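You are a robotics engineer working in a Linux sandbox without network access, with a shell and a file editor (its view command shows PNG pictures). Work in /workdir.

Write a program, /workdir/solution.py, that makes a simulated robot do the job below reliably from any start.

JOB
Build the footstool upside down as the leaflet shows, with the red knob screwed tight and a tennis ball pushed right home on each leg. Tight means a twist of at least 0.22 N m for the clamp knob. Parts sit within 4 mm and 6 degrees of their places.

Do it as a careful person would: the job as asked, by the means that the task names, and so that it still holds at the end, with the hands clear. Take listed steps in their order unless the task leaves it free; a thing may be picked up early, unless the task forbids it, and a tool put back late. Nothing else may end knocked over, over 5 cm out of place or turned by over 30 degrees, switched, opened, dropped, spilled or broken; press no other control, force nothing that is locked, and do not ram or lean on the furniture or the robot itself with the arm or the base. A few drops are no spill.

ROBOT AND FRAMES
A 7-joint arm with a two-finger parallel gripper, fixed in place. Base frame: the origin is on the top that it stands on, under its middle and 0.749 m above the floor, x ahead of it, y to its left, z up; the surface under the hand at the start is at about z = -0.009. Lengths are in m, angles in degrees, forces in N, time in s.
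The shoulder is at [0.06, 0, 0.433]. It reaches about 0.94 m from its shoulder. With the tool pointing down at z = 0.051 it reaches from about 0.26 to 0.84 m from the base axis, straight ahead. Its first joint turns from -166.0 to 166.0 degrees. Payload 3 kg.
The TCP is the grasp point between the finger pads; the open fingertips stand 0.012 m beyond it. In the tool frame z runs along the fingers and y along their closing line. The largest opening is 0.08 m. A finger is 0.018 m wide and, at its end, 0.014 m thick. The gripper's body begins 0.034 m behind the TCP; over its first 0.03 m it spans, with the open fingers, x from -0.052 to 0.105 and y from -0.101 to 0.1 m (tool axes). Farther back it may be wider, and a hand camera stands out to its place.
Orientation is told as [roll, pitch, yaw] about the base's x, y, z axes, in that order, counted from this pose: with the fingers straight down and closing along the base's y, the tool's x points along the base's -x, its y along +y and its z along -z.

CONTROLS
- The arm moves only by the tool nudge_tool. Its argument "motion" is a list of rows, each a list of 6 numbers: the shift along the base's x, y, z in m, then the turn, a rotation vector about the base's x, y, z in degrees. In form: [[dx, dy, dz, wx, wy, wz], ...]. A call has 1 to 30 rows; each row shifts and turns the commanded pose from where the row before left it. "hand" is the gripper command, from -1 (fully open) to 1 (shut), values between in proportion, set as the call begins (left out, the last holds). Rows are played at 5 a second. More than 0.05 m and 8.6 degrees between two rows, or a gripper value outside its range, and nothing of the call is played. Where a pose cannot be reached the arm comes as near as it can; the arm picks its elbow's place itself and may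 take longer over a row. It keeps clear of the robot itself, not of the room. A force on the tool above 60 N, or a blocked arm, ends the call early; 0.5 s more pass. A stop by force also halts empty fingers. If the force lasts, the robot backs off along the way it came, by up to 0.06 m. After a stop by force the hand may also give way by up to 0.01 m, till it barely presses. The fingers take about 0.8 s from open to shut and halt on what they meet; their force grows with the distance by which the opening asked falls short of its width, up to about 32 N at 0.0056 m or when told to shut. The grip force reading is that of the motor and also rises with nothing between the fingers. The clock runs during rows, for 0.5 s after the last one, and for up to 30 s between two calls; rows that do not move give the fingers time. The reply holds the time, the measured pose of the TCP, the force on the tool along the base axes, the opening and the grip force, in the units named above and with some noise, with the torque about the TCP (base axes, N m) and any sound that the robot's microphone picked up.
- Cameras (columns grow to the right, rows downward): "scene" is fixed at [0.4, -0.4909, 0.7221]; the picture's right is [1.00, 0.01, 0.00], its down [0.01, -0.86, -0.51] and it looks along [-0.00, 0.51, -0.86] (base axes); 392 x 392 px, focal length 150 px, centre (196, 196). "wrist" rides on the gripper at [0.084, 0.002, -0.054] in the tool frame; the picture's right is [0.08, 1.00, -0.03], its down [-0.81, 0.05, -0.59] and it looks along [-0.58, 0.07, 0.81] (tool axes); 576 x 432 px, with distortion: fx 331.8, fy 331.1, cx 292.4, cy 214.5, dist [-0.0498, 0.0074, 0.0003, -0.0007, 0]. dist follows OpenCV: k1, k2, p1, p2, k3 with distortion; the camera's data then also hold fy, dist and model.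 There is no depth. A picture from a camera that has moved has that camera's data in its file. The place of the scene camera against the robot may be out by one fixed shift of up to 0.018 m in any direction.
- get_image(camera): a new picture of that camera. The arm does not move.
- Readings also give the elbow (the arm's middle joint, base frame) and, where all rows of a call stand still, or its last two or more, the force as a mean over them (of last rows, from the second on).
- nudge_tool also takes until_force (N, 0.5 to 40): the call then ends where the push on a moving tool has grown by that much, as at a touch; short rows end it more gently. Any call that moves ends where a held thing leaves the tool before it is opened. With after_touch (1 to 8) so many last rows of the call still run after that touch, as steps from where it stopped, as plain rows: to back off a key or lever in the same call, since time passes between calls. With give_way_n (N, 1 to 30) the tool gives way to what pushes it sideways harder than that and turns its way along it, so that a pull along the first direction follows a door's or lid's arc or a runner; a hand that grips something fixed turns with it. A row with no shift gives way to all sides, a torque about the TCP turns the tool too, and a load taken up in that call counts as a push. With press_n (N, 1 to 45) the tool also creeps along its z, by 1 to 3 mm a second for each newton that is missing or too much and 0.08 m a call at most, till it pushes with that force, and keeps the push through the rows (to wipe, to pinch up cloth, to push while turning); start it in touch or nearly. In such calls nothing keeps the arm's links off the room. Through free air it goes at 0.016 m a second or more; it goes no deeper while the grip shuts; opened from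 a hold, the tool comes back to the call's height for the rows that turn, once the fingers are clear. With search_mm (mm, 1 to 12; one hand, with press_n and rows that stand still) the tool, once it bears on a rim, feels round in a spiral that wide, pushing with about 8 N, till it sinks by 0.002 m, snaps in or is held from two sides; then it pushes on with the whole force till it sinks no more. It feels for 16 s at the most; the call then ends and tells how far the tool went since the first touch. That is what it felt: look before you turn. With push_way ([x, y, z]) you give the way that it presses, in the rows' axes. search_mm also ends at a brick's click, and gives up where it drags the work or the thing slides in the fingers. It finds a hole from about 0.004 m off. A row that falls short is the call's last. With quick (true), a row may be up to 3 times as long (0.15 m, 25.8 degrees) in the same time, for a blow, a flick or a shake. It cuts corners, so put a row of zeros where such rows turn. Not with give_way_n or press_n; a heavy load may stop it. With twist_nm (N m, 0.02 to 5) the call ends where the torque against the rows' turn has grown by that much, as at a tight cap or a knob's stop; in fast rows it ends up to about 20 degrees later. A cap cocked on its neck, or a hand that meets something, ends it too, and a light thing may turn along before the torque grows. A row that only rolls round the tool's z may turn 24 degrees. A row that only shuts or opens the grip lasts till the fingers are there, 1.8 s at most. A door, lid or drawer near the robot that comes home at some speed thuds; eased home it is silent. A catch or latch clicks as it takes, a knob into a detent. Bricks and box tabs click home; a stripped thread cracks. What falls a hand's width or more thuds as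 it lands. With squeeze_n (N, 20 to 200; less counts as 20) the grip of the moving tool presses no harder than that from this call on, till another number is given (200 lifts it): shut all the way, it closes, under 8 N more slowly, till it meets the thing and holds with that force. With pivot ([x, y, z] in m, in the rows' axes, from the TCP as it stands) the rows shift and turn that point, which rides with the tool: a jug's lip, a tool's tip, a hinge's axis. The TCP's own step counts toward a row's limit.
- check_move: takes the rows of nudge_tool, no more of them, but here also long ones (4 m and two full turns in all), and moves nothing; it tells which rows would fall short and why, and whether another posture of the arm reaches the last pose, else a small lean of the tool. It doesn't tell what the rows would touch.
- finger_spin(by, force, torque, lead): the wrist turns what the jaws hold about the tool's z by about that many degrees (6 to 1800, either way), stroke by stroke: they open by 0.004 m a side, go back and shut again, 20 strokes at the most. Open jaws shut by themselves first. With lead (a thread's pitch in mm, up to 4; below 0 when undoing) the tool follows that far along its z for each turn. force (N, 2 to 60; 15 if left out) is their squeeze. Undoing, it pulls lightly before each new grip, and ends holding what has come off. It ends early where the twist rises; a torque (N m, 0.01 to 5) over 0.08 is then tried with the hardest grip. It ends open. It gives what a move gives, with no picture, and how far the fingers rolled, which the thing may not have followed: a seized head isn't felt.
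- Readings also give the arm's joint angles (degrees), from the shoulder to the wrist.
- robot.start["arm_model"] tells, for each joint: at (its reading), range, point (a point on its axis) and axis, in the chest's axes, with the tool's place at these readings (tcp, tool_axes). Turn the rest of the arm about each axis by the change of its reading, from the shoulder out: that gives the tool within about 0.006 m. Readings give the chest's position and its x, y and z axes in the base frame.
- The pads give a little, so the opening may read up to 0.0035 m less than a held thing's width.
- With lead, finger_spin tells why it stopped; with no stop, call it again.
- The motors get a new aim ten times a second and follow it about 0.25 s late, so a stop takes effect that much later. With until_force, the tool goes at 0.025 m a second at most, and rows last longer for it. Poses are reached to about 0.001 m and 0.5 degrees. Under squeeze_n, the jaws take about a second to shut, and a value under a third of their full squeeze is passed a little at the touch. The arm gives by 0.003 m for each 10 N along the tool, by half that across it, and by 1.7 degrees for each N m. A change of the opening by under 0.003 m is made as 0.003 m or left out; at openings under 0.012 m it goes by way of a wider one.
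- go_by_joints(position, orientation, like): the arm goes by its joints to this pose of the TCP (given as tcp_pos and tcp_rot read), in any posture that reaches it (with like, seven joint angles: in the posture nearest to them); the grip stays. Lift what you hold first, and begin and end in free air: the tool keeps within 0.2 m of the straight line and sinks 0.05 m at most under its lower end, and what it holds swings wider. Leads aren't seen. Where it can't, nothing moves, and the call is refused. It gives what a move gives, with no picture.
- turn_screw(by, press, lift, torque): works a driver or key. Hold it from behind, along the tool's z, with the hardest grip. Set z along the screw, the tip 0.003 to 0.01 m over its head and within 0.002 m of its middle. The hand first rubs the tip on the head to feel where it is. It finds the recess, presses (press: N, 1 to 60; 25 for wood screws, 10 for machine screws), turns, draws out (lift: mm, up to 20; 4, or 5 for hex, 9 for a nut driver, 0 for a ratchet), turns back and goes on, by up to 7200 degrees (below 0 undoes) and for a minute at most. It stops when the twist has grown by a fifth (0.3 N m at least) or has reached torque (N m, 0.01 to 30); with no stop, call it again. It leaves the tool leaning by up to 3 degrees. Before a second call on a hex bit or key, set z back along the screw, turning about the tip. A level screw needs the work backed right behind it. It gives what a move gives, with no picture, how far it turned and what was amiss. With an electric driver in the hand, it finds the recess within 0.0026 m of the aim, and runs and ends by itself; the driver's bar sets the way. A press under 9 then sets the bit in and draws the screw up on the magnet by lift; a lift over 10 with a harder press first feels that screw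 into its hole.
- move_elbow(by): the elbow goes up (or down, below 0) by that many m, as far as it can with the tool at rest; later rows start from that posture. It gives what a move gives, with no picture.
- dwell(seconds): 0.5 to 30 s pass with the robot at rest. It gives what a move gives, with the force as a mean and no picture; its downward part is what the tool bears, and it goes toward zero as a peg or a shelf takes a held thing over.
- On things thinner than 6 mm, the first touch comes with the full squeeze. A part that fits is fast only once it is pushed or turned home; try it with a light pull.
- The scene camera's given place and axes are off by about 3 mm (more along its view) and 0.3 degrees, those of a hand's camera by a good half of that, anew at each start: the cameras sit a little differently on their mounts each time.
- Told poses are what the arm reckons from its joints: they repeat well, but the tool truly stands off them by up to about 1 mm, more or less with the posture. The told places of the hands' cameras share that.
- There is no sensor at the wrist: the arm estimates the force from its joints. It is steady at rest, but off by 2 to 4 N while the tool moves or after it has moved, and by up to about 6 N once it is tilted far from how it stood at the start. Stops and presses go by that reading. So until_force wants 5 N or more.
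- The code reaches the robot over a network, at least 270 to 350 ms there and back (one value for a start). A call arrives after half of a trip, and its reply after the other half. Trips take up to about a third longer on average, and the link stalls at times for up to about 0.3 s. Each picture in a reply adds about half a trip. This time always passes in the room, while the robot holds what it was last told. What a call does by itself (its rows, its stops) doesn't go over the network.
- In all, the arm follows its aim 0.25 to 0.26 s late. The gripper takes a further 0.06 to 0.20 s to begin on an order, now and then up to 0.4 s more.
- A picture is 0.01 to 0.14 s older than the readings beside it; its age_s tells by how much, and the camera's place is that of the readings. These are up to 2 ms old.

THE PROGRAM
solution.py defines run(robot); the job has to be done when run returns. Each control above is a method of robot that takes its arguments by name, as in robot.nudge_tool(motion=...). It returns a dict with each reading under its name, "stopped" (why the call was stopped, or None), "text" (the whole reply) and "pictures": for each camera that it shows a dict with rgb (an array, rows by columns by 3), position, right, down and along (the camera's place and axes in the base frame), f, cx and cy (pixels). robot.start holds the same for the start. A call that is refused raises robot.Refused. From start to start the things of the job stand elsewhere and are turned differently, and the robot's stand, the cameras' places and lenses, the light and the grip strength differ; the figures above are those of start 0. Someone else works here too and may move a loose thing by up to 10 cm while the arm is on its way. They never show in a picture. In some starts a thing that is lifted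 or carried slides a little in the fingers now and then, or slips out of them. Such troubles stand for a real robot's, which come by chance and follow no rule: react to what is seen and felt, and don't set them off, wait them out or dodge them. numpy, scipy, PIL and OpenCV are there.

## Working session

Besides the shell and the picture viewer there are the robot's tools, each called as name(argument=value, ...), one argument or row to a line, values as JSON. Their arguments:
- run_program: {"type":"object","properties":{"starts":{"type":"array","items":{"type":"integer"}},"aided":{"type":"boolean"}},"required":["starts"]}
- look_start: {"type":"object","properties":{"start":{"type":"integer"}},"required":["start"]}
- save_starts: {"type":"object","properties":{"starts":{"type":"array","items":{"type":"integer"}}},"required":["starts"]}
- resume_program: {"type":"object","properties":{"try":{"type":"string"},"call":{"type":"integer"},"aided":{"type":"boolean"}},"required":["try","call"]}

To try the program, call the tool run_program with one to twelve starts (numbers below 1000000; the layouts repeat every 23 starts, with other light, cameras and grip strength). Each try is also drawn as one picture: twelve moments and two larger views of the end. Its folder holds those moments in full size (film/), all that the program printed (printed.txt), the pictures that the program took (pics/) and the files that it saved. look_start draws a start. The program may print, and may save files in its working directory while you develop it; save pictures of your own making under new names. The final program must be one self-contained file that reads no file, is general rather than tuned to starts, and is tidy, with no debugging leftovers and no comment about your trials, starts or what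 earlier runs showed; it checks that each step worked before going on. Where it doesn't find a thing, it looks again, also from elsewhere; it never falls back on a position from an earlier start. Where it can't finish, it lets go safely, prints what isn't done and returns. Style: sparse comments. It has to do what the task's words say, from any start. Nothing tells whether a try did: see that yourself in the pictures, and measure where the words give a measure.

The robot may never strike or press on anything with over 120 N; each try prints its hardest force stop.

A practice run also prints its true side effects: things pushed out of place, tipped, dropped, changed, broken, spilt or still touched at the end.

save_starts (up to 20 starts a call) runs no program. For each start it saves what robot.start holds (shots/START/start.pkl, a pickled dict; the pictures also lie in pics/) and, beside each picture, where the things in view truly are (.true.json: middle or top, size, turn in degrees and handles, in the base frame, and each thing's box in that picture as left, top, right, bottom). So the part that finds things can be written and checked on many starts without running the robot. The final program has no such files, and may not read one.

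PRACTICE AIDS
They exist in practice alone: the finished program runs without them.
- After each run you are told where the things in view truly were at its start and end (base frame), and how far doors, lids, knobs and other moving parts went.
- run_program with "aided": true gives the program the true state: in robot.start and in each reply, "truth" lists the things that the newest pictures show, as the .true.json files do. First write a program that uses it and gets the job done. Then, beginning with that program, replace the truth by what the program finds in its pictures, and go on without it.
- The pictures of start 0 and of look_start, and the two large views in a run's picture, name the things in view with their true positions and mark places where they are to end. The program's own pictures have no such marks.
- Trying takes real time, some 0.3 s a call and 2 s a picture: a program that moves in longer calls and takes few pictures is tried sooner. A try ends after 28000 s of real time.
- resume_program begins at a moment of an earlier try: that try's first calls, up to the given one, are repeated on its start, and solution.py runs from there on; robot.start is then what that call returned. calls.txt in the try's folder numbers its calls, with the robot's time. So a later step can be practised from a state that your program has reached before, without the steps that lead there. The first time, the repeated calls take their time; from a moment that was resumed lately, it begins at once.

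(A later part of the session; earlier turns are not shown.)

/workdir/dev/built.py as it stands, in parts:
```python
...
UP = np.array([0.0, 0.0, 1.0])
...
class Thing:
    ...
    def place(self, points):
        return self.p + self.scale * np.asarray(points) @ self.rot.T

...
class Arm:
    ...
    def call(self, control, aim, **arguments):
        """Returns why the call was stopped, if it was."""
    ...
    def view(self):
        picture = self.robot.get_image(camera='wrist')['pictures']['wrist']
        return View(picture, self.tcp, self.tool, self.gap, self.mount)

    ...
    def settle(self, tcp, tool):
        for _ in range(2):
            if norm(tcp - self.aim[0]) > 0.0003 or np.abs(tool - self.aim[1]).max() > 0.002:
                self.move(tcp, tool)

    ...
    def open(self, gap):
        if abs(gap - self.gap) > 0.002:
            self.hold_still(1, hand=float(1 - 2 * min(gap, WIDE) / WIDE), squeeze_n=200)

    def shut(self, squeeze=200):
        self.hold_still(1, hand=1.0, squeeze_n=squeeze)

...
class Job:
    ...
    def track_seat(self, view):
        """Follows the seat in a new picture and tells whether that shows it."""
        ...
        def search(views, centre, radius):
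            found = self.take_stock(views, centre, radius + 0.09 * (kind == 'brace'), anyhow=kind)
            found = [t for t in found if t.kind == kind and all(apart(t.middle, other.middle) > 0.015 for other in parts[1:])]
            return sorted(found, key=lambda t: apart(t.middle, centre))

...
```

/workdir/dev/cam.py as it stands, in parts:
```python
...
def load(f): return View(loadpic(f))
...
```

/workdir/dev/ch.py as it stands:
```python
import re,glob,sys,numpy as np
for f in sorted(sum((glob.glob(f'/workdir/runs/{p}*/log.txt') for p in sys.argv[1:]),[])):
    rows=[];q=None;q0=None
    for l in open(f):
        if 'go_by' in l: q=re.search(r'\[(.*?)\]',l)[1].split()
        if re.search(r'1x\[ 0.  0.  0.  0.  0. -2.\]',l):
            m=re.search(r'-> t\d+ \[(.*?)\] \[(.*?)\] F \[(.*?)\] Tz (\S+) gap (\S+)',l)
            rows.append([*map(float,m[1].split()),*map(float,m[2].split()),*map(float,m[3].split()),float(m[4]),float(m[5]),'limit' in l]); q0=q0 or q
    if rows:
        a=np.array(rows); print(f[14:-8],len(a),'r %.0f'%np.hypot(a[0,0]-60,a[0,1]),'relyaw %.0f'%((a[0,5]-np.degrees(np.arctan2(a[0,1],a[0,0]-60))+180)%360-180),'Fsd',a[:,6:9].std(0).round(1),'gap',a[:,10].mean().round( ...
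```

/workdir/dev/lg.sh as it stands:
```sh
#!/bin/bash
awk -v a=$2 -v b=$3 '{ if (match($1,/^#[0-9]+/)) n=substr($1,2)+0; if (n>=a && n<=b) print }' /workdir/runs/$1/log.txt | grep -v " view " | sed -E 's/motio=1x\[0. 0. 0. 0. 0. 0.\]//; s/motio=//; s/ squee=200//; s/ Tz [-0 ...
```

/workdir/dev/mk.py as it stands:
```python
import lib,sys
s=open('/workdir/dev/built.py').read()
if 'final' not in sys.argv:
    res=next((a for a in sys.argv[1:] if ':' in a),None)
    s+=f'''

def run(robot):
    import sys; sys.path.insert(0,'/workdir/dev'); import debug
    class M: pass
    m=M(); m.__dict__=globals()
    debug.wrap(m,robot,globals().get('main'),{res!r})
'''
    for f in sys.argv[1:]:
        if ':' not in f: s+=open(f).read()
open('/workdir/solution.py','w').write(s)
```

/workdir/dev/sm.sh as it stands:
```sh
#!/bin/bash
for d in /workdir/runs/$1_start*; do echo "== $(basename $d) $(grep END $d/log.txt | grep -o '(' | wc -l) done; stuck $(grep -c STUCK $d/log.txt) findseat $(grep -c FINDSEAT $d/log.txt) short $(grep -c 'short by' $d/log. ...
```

```bash
cd /workdir/dev; sed -i "s/if 'go_by' in l: q/if 'go_by [' in l: q/" ch.py; python3 ch.py 025 028 029 031; python3 - <<'E'
import pickle
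for s in (0,7,9,2,18,19):
    try:
        d=pickle.load(open(f'/workdir/shots/{s}/start.pkl','rb')); print(s,[k for k in d], d.get('text','')[:100])
        break
    except Exception as e: print(e)
E
```

```text
025_start10 136 r 649 relyaw -49 Fsd [1.1 1.4 1.2] gap 5.4 stops 0 68 36 0 104 0 40 47
025_start11 24 r 382 relyaw 17 Fsd [1.4 1.1 1.4] gap 32.3 stops 0 -6 2 0 160 0 19 -19
025_start13 16 r 460 relyaw 25 Fsd [1.2 0.7 1.3] gap 31.5 stops 0 10 12 0 145 0 22 -27
025_start15 72 r 317 relyaw -18 Fsd [1.4 1.6 1.9] gap 32.6 stops 0 -25 -7 0 171 0 16 17
025_start4 40 r 472 relyaw -73 Fsd [1.2 1.2 1.5] gap 31.5 stops 0 19 13 0 143 0 24 71
025_start7 8 r 320 relyaw -32 Fsd [1.2 1.7 0.7] gap 32.2 stops 0 -21 -5 0 170 0 15 31
028_start19 24 r 474 relyaw -74 Fsd [1.7 1.  3.5] gap 31.2 stops 0 20 14 0 142 0 23 72
029_start16 24 r 648 relyaw -19 Fsd [1.5 1.3 1.5] gap 31.4 stops 0 26 35 0 105 0 40 17
029_start22 16 r 653 relyaw 5 Fsd [1.  1.2 1.3] gap 30.9 stops 0 41 36 0 103 0 40 -6
031_start24 16 r 314 relyaw 51 Fsd [1.2 1.3 3.9] gap 32.4 stops 0 26 -8 0 171 0 16 -53
031_start25 40 r 311 relyaw -154 Fsd [3.  2.3 6.3] gap 32.7 stops 3 -23 -7 0 172 0 16 -207
031_start26 72 r 641 relyaw -8 Fsd [1.5 1.4 1.2] gap 30.5 stops 0 41 36 0 106 0 38 7
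031_start27 32 r 472 relyaw 17 Fsd [1.  1.2 1.6] gap 31.3 stops 0 19 13 0 143 0 24 -19
031_start28 24 r 371 relyaw 22 Fsd [1.7 0.9 2. ] gap 32.0 stops 0 49 0 0 161 0 19 -24
031_start29 24 r 479 relyaw 34 Fsd [1.9 1.  1.3] gap 30.3 stops 0 34 16 0 141 0 23 -36
031_start30 64 r 294 relyaw 57 Fsd [ 3.7  4.  10.8] gap 32.2 stops 16 -21 -8 0 175 0 14 -58
031_start32 96 r 272 relyaw 25 Fsd [3.1 4.3 7.5] gap 31.8 stops 0 -8 -12 0 178 0 14 -27
031_start33 56 r 648 relyaw 41 Fsd [1.6 1.6 1.3] gap 31.0 stops 0 68 36 0 105 0 40 -43
0 ['stopped', 'text', 't', 'tcp_pos', 'tcp_rot', 'wrist_force', 'wrist_torque', 'finger_gap', 'grasp_force', 'joint angles', 'elbow', 'chest position', 'chest axes', 'pictures', 'arm_model'] t: 0.0
tcp_pos: [0.5161, 0.2168, 0.2832]
tcp_rot: [0.0, 0.0, 0.0]
wrist_force: [0.0, 0.0, 0.0]
wrist
```

```bash
cd /workdir/dev; ./lg.sh 031_start30 196 222 150; grep -n "def tighten" -A32 ../tmp/src_v1/6_job.py | head -50; cat x2.py | head -30
```

```text
 #196 nudge 12x[0. 0. -28.7 ] until=8 -> [337.7 -106.1 141.8] [0. 0.3 -55.6] F [-2.5 0.2 -3.7] gap 32.8 row 11: 
 LETGO knob [337.5 -105.8 121.3] s1.00 tool [-0.1 0.5 0.3] tilt 0.1/0
 #197 nudge hand=-0.275 -> [337.8 -106.1 141.9] [0. 0.3 -55.5] F [-0.9 1.9 -0.6] gap 50.7 
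 #198 nudge 5x[0.1 0. 98.2 ] -> [337.6 -106.7 240.6] [0. 0.3 -55.5] F [-1.8 0.6 -0.5] gap 50.7 
 SEAT True seat [337.2 -105.4 -10. ] s0.98 tool [0.4 0.5 0.6] tilt 0.0/0
 #200 go_by [-62 -36 52 171 44 42 4] -> [337.8 -105.9 265. ] [0.2 0.1 -55.5] F [-0.7 0.6 -0.4] gap 50.7 
 #201 go_by [-11 -30 0 164 0 45 109] -> [388.6 -61.4 329.6] [0.2 0.1 -120.1] F [-1.9 1. -0.4] gap 50.7 
 #203 go_by [-29 -27 0 162 0 45 -164] -> [366.3 -166.5 329.6] [-0.1 0. 135.2] F [-1.2 1.3 -2.8] gap 50.7 
 #205 go_by [-81 -18 18 163 35 59 -150] -> [239.3 -230. 270. ] [0.2 -30. 59.8] F [-1.9 1.2 0.3] gap 50.7 
 SEAT True seat [337.5 -105.7 -10. ] s1.00 tool [-0.2 -0.3 0.7] tilt 0.0/0
 INSPECT knob 0 6.7
 #207 go_by [-34 -9 15 171 12 22 -166] -> [337.4 -105.9 202.7] [-0.1 -4.8 135.5] F [-1.1 -0.3 -0.5] gap 50.7 
 #208 nudge 3x[0. 0. -60. -3.5 -3.6 0.3] -> [337.8 -105.9 142.6] [0.2 0. 135.7] F [-2. 1.2 -0.2] gap 50.7 
 #209 finge by=540 force=20 torqu=0.2 lead=0.1 -> [337.6 -106.2 140.6] [0.1 0.1 -44.8] F [-1.1 1.5 -0.5] gap 50.3 [540.0, 4]
 #210 nudge 1x[-0.1 0.5 1.9 -0.1 -0. -0. ] -> [336.8 -105.2 142.5] [0.1 0.1 -44.8] F [-1.3 1. -0.7] gap 50.3 
 #211 finge by=540 force=20 torqu=0.2 lead=0.1 -> [337.2 -105.7 140.7] [-0.2 0. -45.6] F [-1.2 0.8 -1.5] gap 50.3 [540.0, 5]
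 #212 nudge 1x[0.3 0. 1.8 0.1 -0.1 -0. ] -> [337.1 -105.7 142.3] [-0.2 0. -45.5] F [-2.9 0.8 0.4] gap 50.3 
 #213 finge by=540 force=20 torqu=0.2 lead=0.1 -> [335.9 -104.9 140. ] [-0.2 0.2 -46.7] F [-1.2 0.1 -0.9] gap 50.3 [540.0, 5]
 #214 nudge 1x[1.6 -0.8 2.5 -0. -0.3 0. ] -> [338.1 -105.6 142.5] [-0.3 -0.3 -46.2] F [0.1 1.1 -1. ] gap 50.3 
 #215 finge by=540 force=20 torqu=0.2 lead=0.1 -> [335.7 -105. 140.6] [-0.3 -0.6 -104.7] F [-1.3 0.9 -0.9] gap 49.4 the twist at the wrist rose to the
 #216 nudge 5x[0. 0. 99.4 ] -> [335.8 -105.3 240.7] [-0.2 -0.5 -104.7] F [-1.3 -0.8 -0.9] gap 49.4 
 SEAT True seat [335.6 -104.4 -10. ] s1.00 tool [0.7 0.4 0.6] tilt 0.0/0
 INSPECT knob 0 0.1
 #218 go_by [-23 -32 2 172 2 37 82] -> [348.8 -111.1 299.6] [2.4 -0.1 -105.1] F [-0.6 -0.3 -0.6] gap 49.4 
 #219 go_by [-61 -37 53 171 44 43 54] -> [335.7 -105.9 265.4] [-0.1 -0.4 -104.7] F [-2.2 1.1 -0.7] gap 49.4 
 #220 go_by [-21 -8 0 175 0 14 -58] -> [335.7 -104.7 197.3] [-0.1 0. 37.6] F [-0.7 1.4 -1.3] gap 49.4 
 #221 nudge 4x[0. -0. -62.2 ] -> [335.8 -104.5 134.9] [-0.1 0. 37.4] F [-0.6 1.3 -0.7] gap 49.4 
 #222 nudge hand=1.0 -> [335.7 -105. 134.9] [0. 0. 37.5] F [3.6 0.6 -6.3] gap 32.3 
400:    def tighten(self, least):
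401-        """Short strokes between the legs, pressing down so that the seat stays, till the twist reaches `least`."""
402-        arm = self.arm
403-        grip = UP * (HOME['knob'] + GRIP_HEIGHT['knob'])
404-        grips = attitude(np.arange(4) * 90 + 8, np.zeros(4))
405-        ways = np.tile(self.seat.place([grip + 0.06 * UP, grip]), (4, 1, 1))
406-        cost, q = postures(ways, self.seat.rot @ grips, hand_shape(arm.gap), self.obstacles(), arm.q, room=-0.01)
407-        best = np.argmin(cost + 100 * (q[:, 6] > LIMITS[6, 1] - 25))
408-        self.travel(q[best])
409-        for _ in range(7):
410-            arm.settle(self.seat.place(grip), self.seat.rot @ grips[best])
411-            arm.shut()
412-            twists = []
413-            for _ in range(8):
414-                arm.call('nudge_tool', arm.aim, motion=[[0, 0, 0, 0, 0, -2]], press_n=8)
415-                twists.append(arm.reply['wrist_torque'][2])
416-            arm.open(OPENING['knob'])
417-            twist = np.mean(twists[2:]) - arm.reply['wrist_torque'][2]
418-            self.track_seat(arm.view())
419-            self.twist = twist
420-            if twist > least:
421-                return True
422-        return False
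423-
424-    def press_ball(self, index):
425-        arm = self.arm
426-        top = self.goal('ball', index).place(UP * BALL_RADIUS)
427-        arm.shut()
428-        if between(arm.tool[:, 2], -UP) > 5:
429-            self.above(top + FINGERTIP * UP, 0.05)
430-        corner = np.array([np.clip(-0.05 * arm.tool[2, 0], -0.008, 0.008), 0, FINGERTIP])
431-        tcp = top - arm.tool @ corner
432-        arm.settle(at_height(tcp, arm.tcp[2]), arm.tool)


def main(job):
    job.survey()
    arm = job.arm
    rng = np.random.default_rng(int(abs(job.seat.p[0]) * 1e6))
    used = []
    for kind in ('ball', 'ball', 'knob', 'brace', 'leg', 'leg', 'leg'):
        try:
            job.loose = [t for t in job.loose if all(apart(t.middle, u) > 0.02 for u in used)]
            job.fetch(kind, 0)
            cost, q = job.plan_placing(job.held, 0)
            stops = [arm.q] + route(arm.q, q, hand_shape(arm.gap, job.held), job.obstacles(0.015))
            f = rng.uniform(0, 1) ** 1.5 * (len(stops) - 1)
            for s in stops[1:int(f) + 1]:
                arm.glide(s)
            arm.glide(stops[int(f)] + (f % 1) * (stops[int(f) + 1] - stops[int(f)]))
            arm.view()
            before = [t for t in job.state['truth'] if kind in t['name'].split()[-1]]
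            job.log('DROP', kind, job.in_hand().middle * 1e3, round(f, 2))
            p = at_height(job.in_hand().middle, job.table)
            arm.move(arm.tcp + [0.02, 0.02, 0.02], turn(1, rng.uniform(-10, 10)) @ arm.tool, step=0.009, hand=float(1 - 2 * min(arm.gap + 0.008, WIDE) / WIDE))
            arm.open(WIDE)
            job.held = None
            arm.hold_still(10)
            views = job.look_round(p, 0.4, 3)
            T = [t for t in job.state['truth'] if t['name'].split()[-1] == kind and all(apart(np.array(t['centre']), u) > 0.015 for u in used + [x.middle for x in job.loose if x.kind == kind])]
            if not T and kind == 'knob':
                T = [dict(centre=t.middle.tolist(), tilt=-1) for t in candidates(kind, views, p, 0.3, job.table, 1.0) if coloured(t, views) > 0.4][:1]
            job.log('LANDED', T)
```

```bash
cd /workdir/dev; cat > x4.py <<'E'


def main(job):
    arm = job.arm
    home = arm.tcp.copy(), arm.tool.copy()
    for squeeze, press in ((20, 0), (20, 8), (28, 0), (28, 8), (36, 0), (36, 8), (200, 0)):
        arm.settle(*home)
        arm.shut(squeeze)
        g = arm.reply['grasp_force']
        F = []
        stop = None
        for i in range(8):
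            stop = arm.call('nudge_tool', arm.aim, motion=[[0, 0, 0, 0, 0, -2]], **({'press_n': press} if press else {}))
            F.append(arm.reply['wrist_force'] + [arm.reply['wrist_torque'][2]])
            if stop:
                break
        arm.open(0.051)
        F = np.array(F)
        job.log('EXP', squeeze, press, 'grip', g, 'mean', F.mean(0) * [1, 1, 1, 10], 'sd', F.std(0) * [1, 1, 1, 10], arm.reply['wrist_torque'][2], stop)
E
python3 mk.py x4.py 031_start30:221
```

```text
(no output)
```

resume_program(
  try="031_start30",
  call=221,
  aided=true,
)

```text
start 30: the program ran to its end; ended at 737 s after 79 calls; force stops 1, the hardest at 60 N; side effects: the hand isn't clear of fs knob; picture: runs/032_start30/film.png
truly, at the start (base frame, m): footstool leg middle [0.618, 0.115, 0.074], turned -165.0 degrees; footstool leg middle [0.218, -0.381, 0.074], turned 106.0 degrees; footstool leg middle [0.567, 0.069, 0.074], turned 112.0 degrees; footstool leg middle [0.176, -0.436, 0.074], turned 125.0 degrees; cross brace middle [0.1, -0.298, 0.003], turned -37.0 degrees; tennis ball middle [0.547, 0.164, 0.025], turned 126.0 degrees; tennis ball middle [0.473, 0.097, 0.025], turned -100.0 degrees; tennis ball middle [0.48, 0.238, 0.025], turned 80.0 degrees; tennis ball middle [0.406, 0.171, 0.025], turned -43.0 degrees; clamp knob middle [0.244, -0.328, 0.006], turned -169.0 degrees; tennis ball tray middle [0.5, 0.142, 0.005], turned -138.0 degrees; footstool leaflet middle [0.699, -0.02, 0.12], turned -131.0 degrees
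truly, at the end (base frame, m): footstool leg middle [0.41, -0.153, 0.094], turned 149.0 degrees; footstool leg middle [0.377, -0.027, 0.094], turned 82.0 degrees; footstool leg middle [0.285, -0.186, 0.094], turned 68.0 degrees; footstool leg middle [0.252, -0.061, 0.094], turned 154.0 degrees; cross brace middle [0.331, -0.106, 0.107], turned 15.0 degrees; tennis ball middle [0.473, 0.097, 0.025], turned -100.0 degrees; tennis ball middle [0.48, 0.238, 0.025], turned 80.0 degrees; tennis ball middle [0.406, 0.171, 0.025], turned -43.0 degrees; clamp knob middle [0.331, -0.107, 0.126], turned -94.0 degrees; footstool seat middle [0.331, -0.107, 0.059], turned -165.0 degrees; brace tray middle [0.138, -0.321, 0.005], turned -127.0 degrees; tennis ball tray middle [0.5, 0.142, 0.005], turned -138.0 degrees; footstool leaflet middle [0.699, -0.02, 0.12], turned -131.0 degrees
```

```bash
cd /workdir; grep EXP runs/032*/log.txt
```

```text
EXP 20 0 grip 16.2 mean [-5.9  7.1 -5.3  0.9] sd [5.6 5.4 5.7 1.4] 0.07 None
EXP 20 8 grip 16.1 mean [-3.2  3.2  9.   3. ] sd [1.6 2.2 4.  1.4] 0.06 None
EXP 28 0 grip 24.4 mean [-3.4  1.9 -0.4  4.8] sd [2.2 2.  3.6 0.7] 0.08 None
EXP 28 8 grip 25.6 mean [-4.6  1.2  9.3  5.4] sd [1.4 2.4 3.4 1.8] 0.12 None
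EXP 36 0 grip 31.5 mean [-3.1  0.1 -0.1  4.5] sd [2.4 2.5 1.1 1.3] 0.14 None
EXP 36 8 grip 31.0 mean [-4.3  2.6  7.7  4. ] sd [1.7 0.9 3.7 1. ] 0.11 None
EXP 200 0 grip 53.3 mean [-4.2 -1.   1.2  7.1] sd [2.1 2.  2.  1. ] -0.01 None
```

```bash
cd /workdir/dev; cat > x4.py <<'E'


def main(job):
    arm = job.arm
    rng = np.random.default_rng(1)
    tool = job.seat.rot.T @ arm.tool
    for squeeze, press in [(28, 8)] * 6 + [(200, 0)] * 4 + [(200, 8)] * 4:
        job.track_seat(arm.view())
        arm.settle(job.seat.place(UP * 0.14) + rng.uniform(-0.001, 0.001, 3), job.seat.rot @ tool)
        arm.shut(squeeze)
        g = arm.reply['grasp_force']
        F = []
        stop = None
        for i in range(8):
            stop = arm.call('nudge_tool', arm.aim, motion=[[0, 0, 0, 0, 0, -2 if i < 4 else 2]], **({'press_n': press} if press else {}))
            F.append(arm.reply['wrist_force'] + [arm.reply['wrist_torque'][2]])
            if stop:
                break
        arm.open(0.051)
        arm.open(0.051)
        F = np.array(F)
        job.log('EXP', squeeze, press, 'grip', g, 'mean', F.mean(0) * [1, 1, 1, 10], 'sd', F.std(0) * [1, 1, 1, 10], arm.reply['wrist_torque'][2], stop)
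        if stop:
            break
E
python3 mk.py x4.py 031_start30:221
```

```text
(no output)
```

resume_program(
  try="031_start30",
  call=221,
  aided=true,
)

```text
start 30: the program ran to its end; ended at 836 s after 176 calls; force stops 1, the hardest at 60 N; side effects: the hand isn't clear of fs knob; picture: runs/033_start30/film.png
truly, at the start (base frame, m): footstool leg middle [0.618, 0.115, 0.074], turned -165.0 degrees; footstool leg middle [0.218, -0.381, 0.074], turned 106.0 degrees; footstool leg middle [0.567, 0.069, 0.074], turned 112.0 degrees; footstool leg middle [0.176, -0.436, 0.074], turned 125.0 degrees; cross brace middle [0.1, -0.298, 0.003], turned -37.0 degrees; tennis ball middle [0.547, 0.164, 0.025], turned 126.0 degrees; tennis ball middle [0.473, 0.097, 0.025], turned -100.0 degrees; tennis ball middle [0.48, 0.238, 0.025], turned 80.0 degrees; tennis ball middle [0.406, 0.171, 0.025], turned -43.0 degrees; clamp knob middle [0.244, -0.328, 0.006], turned -169.0 degrees; tennis ball tray middle [0.5, 0.142, 0.005], turned -138.0 degrees; footstool leaflet middle [0.699, -0.02, 0.12], turned -131.0 degrees
truly, at the end (base frame, m): footstool leg middle [0.407, -0.158, 0.094], turned 147.0 degrees; footstool leg middle [0.38, -0.031, 0.094], turned 80.0 degrees; footstool leg middle [0.281, -0.186, 0.094], turned 65.0 degrees; footstool leg middle [0.254, -0.06, 0.094], turned 151.0 degrees; cross brace middle [0.33, -0.108, 0.107], turned 12.0 degrees; tennis ball middle [0.473, 0.097, 0.025], turned -100.0 degrees; tennis ball middle [0.48, 0.238, 0.025], turned 80.0 degrees; tennis ball middle [0.406, 0.171, 0.025], turned -43.0 degrees; clamp knob middle [0.33, -0.109, 0.126], turned -55.0 degrees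; footstool seat middle [0.33, -0.109, 0.059], turned -167.0 degrees; brace tray middle [0.138, -0.321, 0.005], turned -127.0 degrees; tennis ball tray middle [0.5, 0.142, 0.005], turned -138.0 degrees; footstool leaflet middle [0.699, -0.02, 0.12], turned -131.0 degrees
```

```bash
cd /workdir; grep EXP runs/033*/log.txt
```

```text
EXP 28 8 grip 25.6 mean [-7.1 15.   4.4 -0.1] sd [4.7 6.4 4.4 1. ] 0.14 None
EXP 28 8 grip 24.7 mean [-1.2  0.5  9.   0.7] sd [1.6 1.3 3.1 1.2] 0.04 None
EXP 28 8 grip 25.9 mean [-2.6  4.2  7.4  0.7] sd [2.1 0.9 3.5 1.5] 0.04 None
EXP 28 8 grip 24.5 mean [-1.  -1.9 10.3  1.7] sd [2.  0.9 4.7 1.6] 0.1 None
EXP 28 8 grip 25.2 mean [-1.7 -2.6 10.3  1.5] sd [1.4 1.5 4.8 1.8] 0.12 None
EXP 28 8 grip 24.9 mean [-0.8  5.3  7.6  0.8] sd [0.9 1.4 3.8 1.6] 0.12 None
EXP 200 0 grip 52.7 mean [-6.2 -3.5  5.5  0.6] sd [ 5.9  3.2 12.   0.9] 0.14 None
EXP 200 0 grip 52.8 mean [-1.8 -1.2 -5.4  0.8] sd [1.9 1.9 4.4 0.9] 0.02 None
EXP 200 0 grip 53.2 mean [-2.6 -2.3 -5.3  1.1] sd [2.6 2.8 5.2 1.2] 0.05 None
EXP 200 0 grip 52.6 mean [-3.1 -1.6 -2.3  0.8] sd [2.2 2.7 6.8 1.7] 0.08 None
EXP 200 8 grip 52.6 mean [-3.3 -0.  11.7  0.4] sd [1.4 1.9 4.8 1.5] 0.03 None
EXP 200 8 grip 53.0 mean [-4.3 -1.5  9.2  0.7] sd [1.  1.3 5.2 1.5] 0.07 None
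EXP 200 8 grip 53.0 mean [-3.8 -4.9 12.4  1.4] sd [1.2 1.8 5.3 2.1] 0.09 None
EXP 200 8 grip 53.2 mean [ 0.5 -3.8  9.1  0.2] sd [ 2.3  2.2 10.   1.5] -0.02 None
```

```bash
cd /workdir/dev; cat > x4.py <<'E'


def main(job):
    arm = job.arm
    tool = job.seat.rot.T @ arm.tool
    job.log('EXP', arm.q, arm.reply['elbow'], [j['range'] for j in arm.robot.start.get('arm_model', {}).get('joints', [])])
    for squeeze, press in [(28, 8)] * 3 + [(200, 0)] * 2 + [(200, 8)] * 2:
        arm.shut(squeeze)
        g = arm.reply['grasp_force']
        F = []
        stop = None
        for i in range(8):
            stop = arm.call('nudge_tool', arm.aim, motion=[[0, 0, 0, 0, 0, -2 if i < 4 else 2]], **({'press_n': press} if press else {}))
            F.append(arm.reply['wrist_force'] + [arm.reply['wrist_torque'][2]])
            if stop:
                break
        arm.open(0.051)
        arm.open(0.051)
        F = np.array(F)
        job.log('EXP', squeeze, press, 'grip', g, 'mean', F.mean(0) * [1, 1, 1, 10], 'sd', F.std(0) * [1, 1, 1, 10], arm.q, stop)
        if stop:
            break
E
python3 mk.py x4.py 031_start30:234; python3 - <<'E'
import pickle
d=pickle.load(open('/workdir/shots/0/start.pkl','rb')); print(str(d['arm_model'])[:1200])
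E
```

```text
{'at': [25.72, 5.67, -0.28, 135.81, 0.05, 38.53, 25.41], 'range': [[-164.0, 164.0], [-99.0, 99.0], [-164.0, 164.0], [6.0, 174.0], [-164.0, 164.0], [-33.0, 179.0], [-209.0, 119.0]], 'point': [[0.06, 0.0, 0.0], [0.06, 0.0, 0.0], [0.0881, 0.0136, 0.3145], [0.1623, 0.0488, 0.3063], [0.4366, 0.1791, 0.0572], [0.4366, 0.1791, 0.0572], [0.516, 0.2169, -0.0498]], 'axis': [[0.0, 0.0, 1.0], [-0.4339, 0.9009, 0.0], [0.0891, 0.0429, 0.9951], [-0.4295, 0.9031, -0.0005], [0.5625, 0.2671, -0.7825], [-0.429, 0.9033, 0.0], [-0.0002, -0.0001, -1.0]], 'slides': [False, False, False, False, False, False, False], 'tcp': [0.516, 0.2169, -0.1498], 'tool_axes': [[-1.0, 0.0002, 0.0002], [0.0002, 1.0, -0.0001], [-0.0002, -0.0001, -1.0]]}
```

resume_program(
  try="031_start30",
  call=234,
  aided=true,
)

```text
start 30: the program ran to its end; ended at 701 s after 39 calls; force stops 1, the hardest at 63 N; side effects: the hand isn't clear of fs knob; picture: runs/034_start30/film.png
truly, at the start (base frame, m): footstool leg middle [0.618, 0.115, 0.074], turned -165.0 degrees; footstool leg middle [0.218, -0.381, 0.074], turned 106.0 degrees; footstool leg middle [0.567, 0.069, 0.074], turned 112.0 degrees; footstool leg middle [0.176, -0.436, 0.074], turned 125.0 degrees; cross brace middle [0.1, -0.298, 0.003], turned -37.0 degrees; tennis ball middle [0.547, 0.164, 0.025], turned 126.0 degrees; tennis ball middle [0.473, 0.097, 0.025], turned -100.0 degrees; tennis ball middle [0.48, 0.238, 0.025], turned 80.0 degrees; tennis ball middle [0.406, 0.171, 0.025], turned -43.0 degrees; clamp knob middle [0.244, -0.328, 0.006], turned -169.0 degrees; tennis ball tray middle [0.5, 0.142, 0.005], turned -138.0 degrees; footstool leaflet middle [0.699, -0.02, 0.12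], turned -131.0 degrees
truly, at the end (base frame, m): footstool leg middle [0.412, -0.145, 0.094], turned 155.0 degrees; footstool leg middle [0.367, -0.023, 0.094], turned 88.0 degrees; footstool leg middle [0.291, -0.19, 0.094], turned 74.0 degrees; footstool leg middle [0.246, -0.069, 0.094], turned 160.0 degrees; cross brace middle [0.329, -0.106, 0.107], turned 21.0 degrees; tennis ball middle [0.547, 0.164, 0.025], turned 126.0 degrees; tennis ball middle [0.473, 0.097, 0.025], turned -100.0 degrees; tennis ball middle [0.48, 0.238, 0.025], turned 80.0 degrees; tennis ball middle [0.406, 0.171, 0.025], turned -43.0 degrees; clamp knob middle [0.329, -0.107, 0.126], turned -49.0 degrees; footstool seat middle [0.329, -0.107, 0.059], turned -159.0 degrees; brace tray middle [0.138, -0.321, 0.005], turned -127.0 degrees; tennis ball tray middle [0.5, 0.142, 0.005], turned -138.0 degrees; footstool leaflet middle [0.699, -0.02, 0.12], turned -131.0 degrees
```

```bash
cd /workdir; grep -E "EXP|Error" runs/034*/log.txt
```

```text
EXP [   5.4   13.5  -10.4  165.7   62.4    2.8 -102. ] [0.2129, -0.0009, 0.7209] []
EXP 28 8 grip 26.4 mean [-3.6  4.9  8.   1.2] sd [1.  1.2 5.1 3.3] [   2.3   14.1   -7.2  165.    66.     2.  -105.6] None
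EXP 28 8 grip 24.2 mean [-3.6  4.7  7.   1.3] sd [3.2 2.7 7.4 2.7] [   0.4   14.4   -4.8  164.8   69.     1.2 -107.7] None
EXP 28 8 grip 24.4 mean [-1.9  0.2  8.8  2. ] sd [3.  1.7 4.7 3. ] [   0.6   14.8   -5.   164.8   67.     1.2 -106.2] None
EXP 200 0 grip 52.7 mean [-6.5 -1.   5.4  1.7] sd [ 6.6  6.1 20.5  2. ] [  -0.5   15.4   -4.3  164.1   68.4    1.8 -104.1] stopped in row 1: the force on the tool passed its limit at 63 N (the readings are from after the stop); the commanded pose is now the measured one
```

```bash
cd /workdir/dev; cat > kn2.py <<'E'
import re,glob,sys,pickle,numpy as np
for f in sorted(sum((glob.glob(f'/workdir/runs/{p}*/log.txt') for p in sys.argv[1:]),[])):
    D=pickle.load(open(f[:-7]+'data.pkl','rb')); V={v['n']:v for v in D['views']}
    def yaw(n):
        T=V[n]['truth']; k=[t for t in T if 'knob' in t['name']]; b=[t for t in T if t['name']=='cross brace']
        return (k[0]['yaw'],b[0]['yaw']) if k and b else None
    out=[]; tz=[]; last=None; spin=False; z=0
    for l in open(f):
        m=re.match(r'  #(\d+) (\w+)',l)
        if not m: continue
        if m[2]=='finge': spin=True; out.append('spin'+('!' if 'twist' in l else ''))
        if re.search(r'1x\[ 0.  0.  0.  0.  0. -2.\]',l): tz.append(float(re.search(r'Tz (\S+)',l)[1]))
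        elif tz and m[2]=='nudge': z=float(re.search(r'Tz (\S+)',l)[1])
        if m[2]=='view':
            y=yaw(int(m[1]))
            if tz and y and last:
                d=(np.array(last)-y+180)%360-180
                out.append(f'{np.mean(tz[2:]):.2f}-{z:.2f}({d[0]-d[1]:.0f},{d[1]:.0f})'.replace('0.','.'))
            tz=[]; last=y or last
    print(f[14:-8],' '.join(out).replace('spin spin spin ',''))
E
python3 kn2.py 028 029 031
```

```text
028_start19 spin spin! .15--.03(15,0) .37--.05(15,0) .49-.01(11,0)
029_start16 spin! spin spin spin! .41-.25(16,0) .59-.22(8,0) .51-.05(5,0)
029_start17 
029_start20 
029_start22 spin! .32--.01(15,0) .51--.05(11,0)
031_start24 spin! .22--.01(15,0) .47--.10(12,0)
031_start25 spin spin! .26--.01(14,0) .46-.08(15,1) .52-.11(7,0) .40-.22(4,4) .81--.16(11,1)
031_start26 spin spin! .49-.21(14,0) .50-.27(2,0) .53-.26(2,0) .43-.08(2,0) .53-.26(1,0) .47-.37(1,0) .49-.17(2,0) spin! .73-.34(2,0) .60-.07(1,0)
031_start27 spin! .30--.11(16,0) .12-.02(12,0) .41-.21(12,0) .67--.19(13,0)
031_start28 spin spin! .10--.02(15,0) .11--.09(14,0) .45-.04(13,0)
031_start29 spin spin! .30-.13(7,0) .30-.13(9,0) .59-.12(15,0)
031_start30 spin! .21-.14(15,2) -.03-.15(-28,23) .05-.00(2,10) .18-.05(16,-15) .27-.10(16,0) .51-.09(14,0) .39-.08(15,0) spin! .79-.02(5,0)
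031_start31 
031_start32 -.12--.08(17,0) -.13--.16(14,0) -.11--.14(18,0) -.16--.10(15,0) -.17--.12(18,0) -.07--.20(16,0) -.13--.02(18,1) spin! -.01--.11(15,0) -.00--.04(14,0) .24--.10(14,0) .07--.11(14,0) .99--.14(9,0)
031_start33 spin! .41-.03(13,0) .27-.19(2,0) .26-.07(2,0) .28-.02(2,0) .47-.20(4,0) .59-.26(9,0) .56-.07(6,0)
031_start34 
```

```bash
cd /workdir/dev; for s in 26 33 29; do python3 - $s <<'E'
import re,sys
row=[]
for l in open(f'/workdir/runs/031_start{sys.argv[1]}/log.txt'):
    if re.search(r'1x\[ 0.  0.  0.  0.  0. -2.\]',l):
        m=re.search(r'Tz (\S+) gap (\S+)',l); row.append(f'{float(m[1])*100:.0f}/{m[2][1:]}')
    elif row: print(' '.join(row)); row=[]
print()
E
done; python3 - <<'E'
from PIL import Image
import glob
f=sorted(glob.glob('/workdir/runs/031_start29/pics/*wrist.png'))
print([x[-14:-10] for x in f][28:45])
E
```

```text
49/9.9 66/9.9 57/9.9 45/9.9 33/9.9 48/9.9 58/9.9 51/9.9
73/0.8 57/0.6 60/0.6 50/0.4 6/0.1 44/9.9 70/9.9 69/9.9
30/0.8 49/0.8 47/0.6 55/0.6 43/0.4 35/0.1 58/9.9 80/9.9
57/0.8 57/0.8 46/0.8 55/0.6 36/0.6 43/0.4 38/0.4 37/0.1
38/0.8 54/0.8 75/0.8 53/0.8 53/0.6 40/0.6 54/0.4 40/0.1
51/0.6 47/0.8 34/0.8 54/0.8 57/0.8 61/0.6 36/0.6 37/0.4
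68/0.6 61/0.8 49/0.8 54/0.8 48/0.8 51/0.6 47/0.6 47/0.4
79/0.6 84/0.6 74/0.8 75/0.8 73/0.8 70/0.8 70/0.6 75/0.6
57/0.4 60/0.6 60/0.6 58/0.6 58/0.8 68/0.8 60/0.8 59/0.6

30/0.6 38/0.6 42/0.6 34/0.5 41/0.5 57/0.5 40/0.5 30/0.5
33/1.4 27/1.4 33/1.2 29/1.1 22/1.0 18/0.8 15/0.6 45/0.6
53/1.4 37/1.4 34/1.4 30/1.2 24/1.1 25/0.9 21/0.8 20/0.6
48/1.4 53/1.4 39/1.4 30/1.4 36/1.4 33/1.2 24/1.0 7/0.8
52/1.1 48/1.2 48/1.2 49/1.4 52/1.4 55/1.4 43/1.4 32/1.2
54/0.8 54/0.8 57/0.8 48/0.8 60/0.9 51/1.1 62/1.2 74/1.2
26/0.6 34/0.6 36/0.6 55/0.6 60/0.6 60/0.6 74/0.7 54/0.8

38/0.4 39/0.4 41/0.4 30/0.4 13/0.1 15/9.8 32/9.8 47/9.8
42/0.7 35/0.7 48/0.7 13/0.7 19/0.7 11/0.7 46/0.7 41/0.4
36/0.1 32/0.1 42/0.1 66/0.1 66/0.1 64/0.1 68/0.1 46/0.1

['/103', '/113', '/119', '/123', '/126', '/129', '/137', '/143', '/147', '/150', '/153', '/162', '/167', '/170', '/173', '/176', '/186']
```

```bash
cd /workdir/dev; ./lg.sh 031_start34 66 90 150; ./lg.sh 031_start34 140 156 150
```

```text
 FOUND leg [217.3 -368.4 -2.2] s0.89 tool [-0.5 0.4 0.2] tilt 0.0/0
 FOUND knob [320.8 -256.3 -1.7] s1.00 tool [0. 0.8 0.3] tilt 0.0/0
 #67 nudge hand=0.05 -> [152.9 -364.4 287.2] [-0.1 -0.1 15. ] F [1.1 1.3 0.7] gap 38.6 
 #68 go_by [-67 5 0 156 0 19 -75] -> [217.7 -368.3 195.8] [0.2 0. 8.4] F [-0.1 0.3 1.2] gap 38.6 
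 #70 nudge 15x[-0.2 0. -59.7 ] until=8 -> [217.4 -368.5 136.3] [0.2 0. 8. ] F [0. 0.8 1.3] gap 38.6 
 #71 nudge hand=1.0 -> [217.4 -368.4 136.3] [0.2 0. 8. ] F [0. 0.8 1.5] gap 18.5 
 #72 nudge 7x[0. 0. 65. ] -> [217.2 -368.5 201.4] [0.2 0. 8. ] F [-0.9 -0.2 -0.5] gap 17.6 
 GOT leg [217.5 -368.2 -1.9] s0.94 tool [-0.2 -0.5 39.9] tilt 0.2/0
 #73 nudge 2x[-0.4 0.4 24.5 0.3 0.1 -0.2] -> [216.3 -367.4 225. ] [0.2 0. 8. ] F [-1.2 0.8 0.7] gap 17.6 
 #74 nudge 14x[147.6 182.9 -2.4 0.1 -0.1 2.2] -> [364.5 -185.4 222.7] [0.7 0. 10.3] F [0.4 1.5 0.6] gap 17.6 
 #75 nudge 12x[6.7 206. -4.9 -0.5 0.1 2.2] -> [370.8 20.3 218.6] [0. 0. 12.4] F [-0.1 0.4 0.3] gap 17.6 
 #76 go_by [4 -12 0 172 0 20 -9] -> [371.1 20.1 218.1] [0. 0. 12.4] F [-0.6 -0.5 1.5] gap 17.6 
 SEAT True seat [440.7 -39.3 -6. ] s1.00 tool [0.1 0.8 0.4] tilt 0.0/0
 HELD leg [371.2 20.1 79.9] s0.94 tool [0.9 0.3 -24.9] tilt 0.2/0
 #78 nudge 1x[0.3 -0.2 -15.6 ] -> [371. 20.2 202.8] [0. 0. 12.4] F [-1.1 0.2 0.6] gap 17.6 
 #79 nudge 22x[0. 0. -54.7 ] until=8 -> [371.7 20.2 181.4] [0. 0. 12.4] F [0.2 0.5 1.2] gap 17.6 row 10: 
 #80 nudge 8x[0. 0. 0. ] press=12 -> [371.8 20.4 181.4] [0.1 -0.2 12.4] F [-1.7 1.3 9.6] gap 17.6 
 #81 nudge 14x[0. 0. -33.3 ] until=8 -> [371.4 20.4 181.4] [0.1 0. 12.4] F [0.8 -0.1 2.6] gap 17.6 row 2: 
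 #82 nudge 8x[0. 0. 0. ] press=12 -> [372. 20.7 181.5] [0.1 -0.1 12.4] F [-1.1 -1.2 11. ] gap 17.6 
 STUCK leg [372.3 21. 43.3] s0.94 tool [-0.2 0.8 -25.3] tilt 0.3/1
 #83 nudge 3x[0. 0. 24.4 ] -> [370.8 20.9 201.4] [0. 0. 12.4] F [0.4 1.6 1. ] gap 17.6 
 #84 nudge 1x[4.4 0.6 1.5 -0. 0.2 -0. ] -> [375.3 21.4 203.3] [0.1 0.1 12.4] F [-0.8 1.4 -0.3] gap 17.6 
 #85 nudge 23x[0. 0. -55.2 ] until=8 -> [375.5 21.4 189.2] [0. -0.1 12.4] F [0.1 0.4 1.9] gap 17.6 row 8: 
 #86 nudge 8x[0. 0. 0. ] press=12 -> [376. 21.2 188.5] [0.2 0.4 12.5] F [-1.5 -0.2 10.2] gap 17.6 
 #87 nudge 17x[0. 0. -40.4 ] until=8 -> [375.8 21.1 188.2] [0.2 0.5 12.4] F [0. 0. 1.8] gap 17.6 row 2: 
 #88 nudge 8x[0. 0. 0. ] press=12 -> [375.8 21. 188.1] [0.2 0.4 12.5] F [-2.8 -0.4 10.4] gap 17.6 
 STUCK leg [374.9 21.3 49.9] s0.94 tool [-1.1 -0.1 -24.9] tilt 0.3/2
 #89 nudge 2x[0. 0. 17.8 ] -> [375.8 21. 202.8] [0.1 0.4 12.4] F [-0.1 1. -0.8] gap 17.6 
 #90 nudge 1x[-8.4 -1.2 0.1 -0. -0.2 0.1] -> [367.7 20.4 202.6] [-0.1 0.1 12.4] F [1.2 -0.2 0.6] gap 17.4 
 #140 nudge 22x[0. 0. -54.1 ] until=8 -> [356.3 17.6 199.3] [0.1 0.1 12.5] F [-0.9 0.2 -0.2] gap 17.4 row 4: 
 #141 nudge 8x[0. 0. 0. ] press=12 -> [355.4 17.3 196.7] [0. 0.2 12.5] F [-0.6 1.1 3.9] gap 17.4 
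 #142 nudge 20x[0. 0. -48.6 ] until=8 -> [355.8 17.2 198.1] [0.2 0.2 12.6] F [0.2 3.5 0.7] gap 17.4 row 2: 
 #143 nudge 8x[0. 0. 0. ] press=12 -> [356. 17.3 197.2] [0.2 0.1 12.5] F [-1. 3.3 7.7] gap 17.4 
 STUCK leg [355.8 17.7 59. ] s0.94 tool [-2.1 -3. -25. ] tilt 0.2/3
 #144 nudge 1x[0. 0. 8.7 ] -> [355.4 17.1 204.2] [0.1 0.1 12.5] F [-0.2 0.9 -0.1] gap 17.4 
 #145 nudge 1x[15.9 3.5 -1.3 -0.1 0. -0. ] -> [371.5 20.2 203.3] [0.4 0.2 12.5] F [-1.3 0. -0.2] gap 17.4 
PUTDOWN leg
 #146 nudge 8x[0.2 -0.4 120.4 0.3 0.1 -0. ] -> [371.5 20.1 321.7] [0.5 0.3 12.5] F [0.5 0.1 -0.2] gap 17.4 
 #147 go_by [4 -34 0 168 0 46 -9] -> [371.4 20. 323.3] [0.5 0.3 12.5] F [0.7 0.2 1.3] gap 17.4 
 #148 nudge 11x[157.6 -52.8 -40.3 -0.4 -0.1 -12.5] -> [529.3 -32.7 283.2] [0. 0.2 -0.1] F [0.2 0.8 0.7] gap 17.4 
 #149 nudge 5x[-0. -0. -80. ] -> [529.5 -32.9 202.3] [0. 0.2 -0.1] F [-0.2 0.8 0.3] gap 17.4 
 #150 nudge 24x[-0. -0. -58. ] until=6 -> [529.5 -32.4 182.2] [0. 0.2 -0.1] F [0. 1.6 1.1] gap 17.4 row 11: 
 LETGO leg [529.2 -32.4 44. ] s0.94 tool [-10.1 -3.4 -25. ] tilt 0.0/9
 #151 nudge hand=0.05 -> [529.4 -32.4 182.1] [0. 0.2 -0.1] F [-0.2 1.3 0.4] gap 38.6 
 #152 nudge 3x[-0.3 -0.2 20.8 ] -> [528.8 -32.9 202.7] [0. 0.2 -0.1] F [0.5 0.2 -0.9] gap 38.6 
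PRINT Setback: the leg did not go on.
 #153 nudge 3x[-0.2 -0.3 59.7 ] -> [528.5 -32.9 262.3] [0. 0.2 -0.1] F [-0.5 0.4 0.3] gap 38.6 
STEP leg 1 at #153 cpu 42
 #154 nudge hand=-1.0 -> [528.6 -32.8 262. ] [0. 0.2 -0.1] F [-0.5 0.5 0.5] gap 80.1 
 #155 go_by [-2 -16 0 152 0 44 -2] -> [467.7 -12.7 333.9] [0. 0.1 -0.1] F [-0.6 0.2 -0.1] gap 80.1 
```

```bash
cd /workdir/dev; cat held.py; for s in 25 31 34 29 26; do echo == $s; grep -E "GOT|HELD|STUCK|LETGO|PRINT" ../runs/031_start$s/log.txt | sed -E 's/ +/ /g; s/\[ /[/g; s/ yaw .*rel/ rel/; s/ yaw .*//; s/ s[01]\.[0-9]+ err \[[^]]*\]//' | awk '/STUCK/{if(!n++){print g; print h}; if(n<4)print; next} /GOT/{g=$0;n=0} /HELD/{h=$0} /LETGO|PRINT/{if(n)print}' | cut -c1-120; done
```

```text
import sys,re,numpy as np
last=None
for l in open(sys.argv[1]):
    n=re.match(r'  (#\d+)',l)
    if n: call=n[1]
    m=re.search(r'HELD (\w+) .* s([\d.]+) err .* tool \[(.*?)\] tilt ([\d.]+)/(\d+)',l)
    if not m: continue
    e=np.array(m[3].split(),float)
    if np.linalg.norm(e)>3.2 or abs(float(m[4])-int(m[5]))>1.8:
        if last is None or np.abs(last-e).max()>1.5: print(f' held {call} {m[1]} {e.round().astype(int).tolist()} {float(m[4]):.0f}/{m[5]}')
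        last=e
== 25
 GOT leg [622.2 96.8 -1.2] tool [0.5 0.1 48.6] tilt 0.2/0 rel pitch 0 [-0.3 -0. 137.1]
 HELD leg [438.8 -165.6 81. ] tool [-0.4 -0.1 -17.6] tilt 0.1/0 rel [-0.3 -0. 137.1]
 STUCK leg [440. -165.5 36.6] tool [0.2 0.3 -17.2] tilt 0.2/1
 STUCK leg [438.2 -163.5 36.6] tool [-1.2 0.3 -17.2] tilt 0.3/1
 STUCK leg [442.9 -168.5 39.3] tool [2.7 0.2 -16.9] tilt 0.4/2
 LETGO leg [436.8 -96.5 35.9] tool [-9.9 -0.2 -15.6] tilt 0.2/8
PRINT Setback: the leg did not go on.
 GOT ball [479. 69. 28.5] tool [-30.2 0.6 53.2] tilt 0.0/6 rel pitch 30 [-0.8 0. 3.1]
 HELD ball [290.1 -48.3 239.3] tool [2.5 -0.4 -2.7] tilt 0.3/6 rel [-0.8 0. 3.1]
 STUCK ball [290.3 -47.5 197.7] tool [2.1 -0.6 -2.3] tilt 0.3/6
 STUCK ball [295.7 -49.5 200.9] tool [2.2 -0.7 -1.3] tilt 0.5/16
 STUCK ball [286.9 -48. 212.8] tool [2.5 -0.2 -2.2] tilt 0.6/16
 LETGO ball [260.9 -330.6 33.1] tool [2.5 0.4 -0.2] tilt 0.1/37
PRINT Setback: the ball did not go on.
== 31
 GOT leg [189.7 45.3 0.7] tool [-41.2 -1. 23.3] tilt 0.1/0 rel pitch 60 [-118. 0. 68.3]
 HELD leg [122. -390.7 81.6] tool [14.9 -0.2 -9.4] tilt 0.1/0 rel [-118. 0. 68.3]
 STUCK leg [122.2 -390. 38.5] tool [14.9 0.2 -9. ] tilt 0.2/0
 STUCK leg [122.6 -393.8 41.4] tool [13.8 -1. -10.7] tilt 0.3/2
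 STUCK leg [120.9 -386.7 67.4] tool [15. -0. -8.7] tilt 0.4/1
 LETGO leg [177.4 -432.8 36.6] tool [6. -0.4 -20.6] tilt 0.2/12
PRINT Setback: the leg did not go on.
 GOT leg [178.6 -404.9 34.1] tool [0.9 0. 64.3] tilt 90.3/90 rel pitch 90 [-118.3 0. 0.7]
 HELD leg [122.3 -390.2 81.8] tool [0.7 -0.3 -2. ] tilt 0.1/3 rel [-118.3 0. 0.7]
 STUCK leg [121.9 -390.4 49.9] tool [-0.1 -0.7 -2.6] tilt 0.2/3
 LETGO leg [122.7 -393.5 26.8] tool [0.7 -0.6 -1.3] tilt 0.1/2
== 34
 GOT leg [217.5 -368.2 -1.9] tool [-0.2 -0.5 39.9] tilt 0.2/0 rel pitch 0 [-0.1 -0. 138.2]
 HELD leg [371.2 20.1 79.9] tool [0.9 0.3 -24.9] tilt 0.2/0 rel [-0.1 -0. 138.2]
 STUCK leg [372.3 21. 43.3] tool [-0.2 0.8 -25.3] tilt 0.3/1
 STUCK leg [374.9 21.3 49.9] tool [-1.1 -0.1 -24.9] tilt 0.3/2
 STUCK leg [368.9 20.1 43.3] tool [1.3 0.4 -24.3] tilt 0.2/1
 LETGO leg [529.2 -32.4 44. ] tool [-10.1 -3.4 -25. ] tilt 0.0/9
PRINT Setback: the leg did not go on.
 GOT leg [509. -23.8 17.8] tool [-16.3 0.4 44.3] tilt 0.2/0 rel pitch 20 [-47.2 -0. 129.8]
 HELD leg [349. 24. 80.1] tool [5.6 -0.1 -16.1] tilt 0.2/0 rel [-47.2 -0. 129.8]
 STUCK leg [350. 23.5 36. ] tool [6.1 0.4 -16.9] tilt 0.1/0
 STUCK leg [354.5 23.6 42. ] tool [3.8 0.5 -17.7] tilt 0.1/2
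 STUCK leg [347.1 22.2 65.6] tool [3.9 0.3 -17.3] tilt 0.2/2
 LETGO leg [338.8 23. 31.8] tool [-12.9 -0.1 -19.2] tilt 0.3/16
PRINT Setback: the leg is not in its place.
PRINT Setback: the leg is nowhere to be seen.
PRINT Setback: the leg is nowhere to be seen.
PRINT Setback: the leg is nowhere to be seen.
PRINT Setback: the leg is nowhere to be seen.
PRINT Setback: the leg is nowhere to be seen.
PRINT Not done: leg 2, leg 3, leg 4, brace, knob, ball 1, ball 2, ball 3, ball 4.
== 29
 GOT knob [188.7 210.7 -0.8] tool [24.3 0.3 60.6] tilt 0.0/5 rel pitch -20 [7.5 0. 20.4]
 HELD knob [457.1 267.8 150.9] tool [2.5 0. -0.3] tilt 0.1/5 rel [7.5 0. 20.4]
 STUCK knob [458.1 268.2 120.5] tool [2.7 -0.3 1.1] tilt 0.2/2
 STUCK knob [455.2 269.2 120.6] tool [2.8 -0.5 0.9] tilt 0.2/2
 LETGO knob [461.3 266.2 120. ] tool [2. 0.1 0.8] tilt 0.4/2
== 26
 GOT brace [469.8 672.2 -6.2] tool [-11.4 -1.4 60.9] tilt 0.0/0 rel pitch 9 [-3.7 -0. 13.4]
 HELD brace [541.3 422.5 190.5] tool [-3.7 -1.2 0.7] tilt 0.2/0 rel [-3.7 -0. 13.4]
 STUCK brace [540.6 422.4 116.2] tool [-3.3 -1. 0. ] tilt 0.0/0
 LETGO brace [538.3 421.9 91.4] tool [-3.8 -0.7 -0.2] tilt 0.0/0
```

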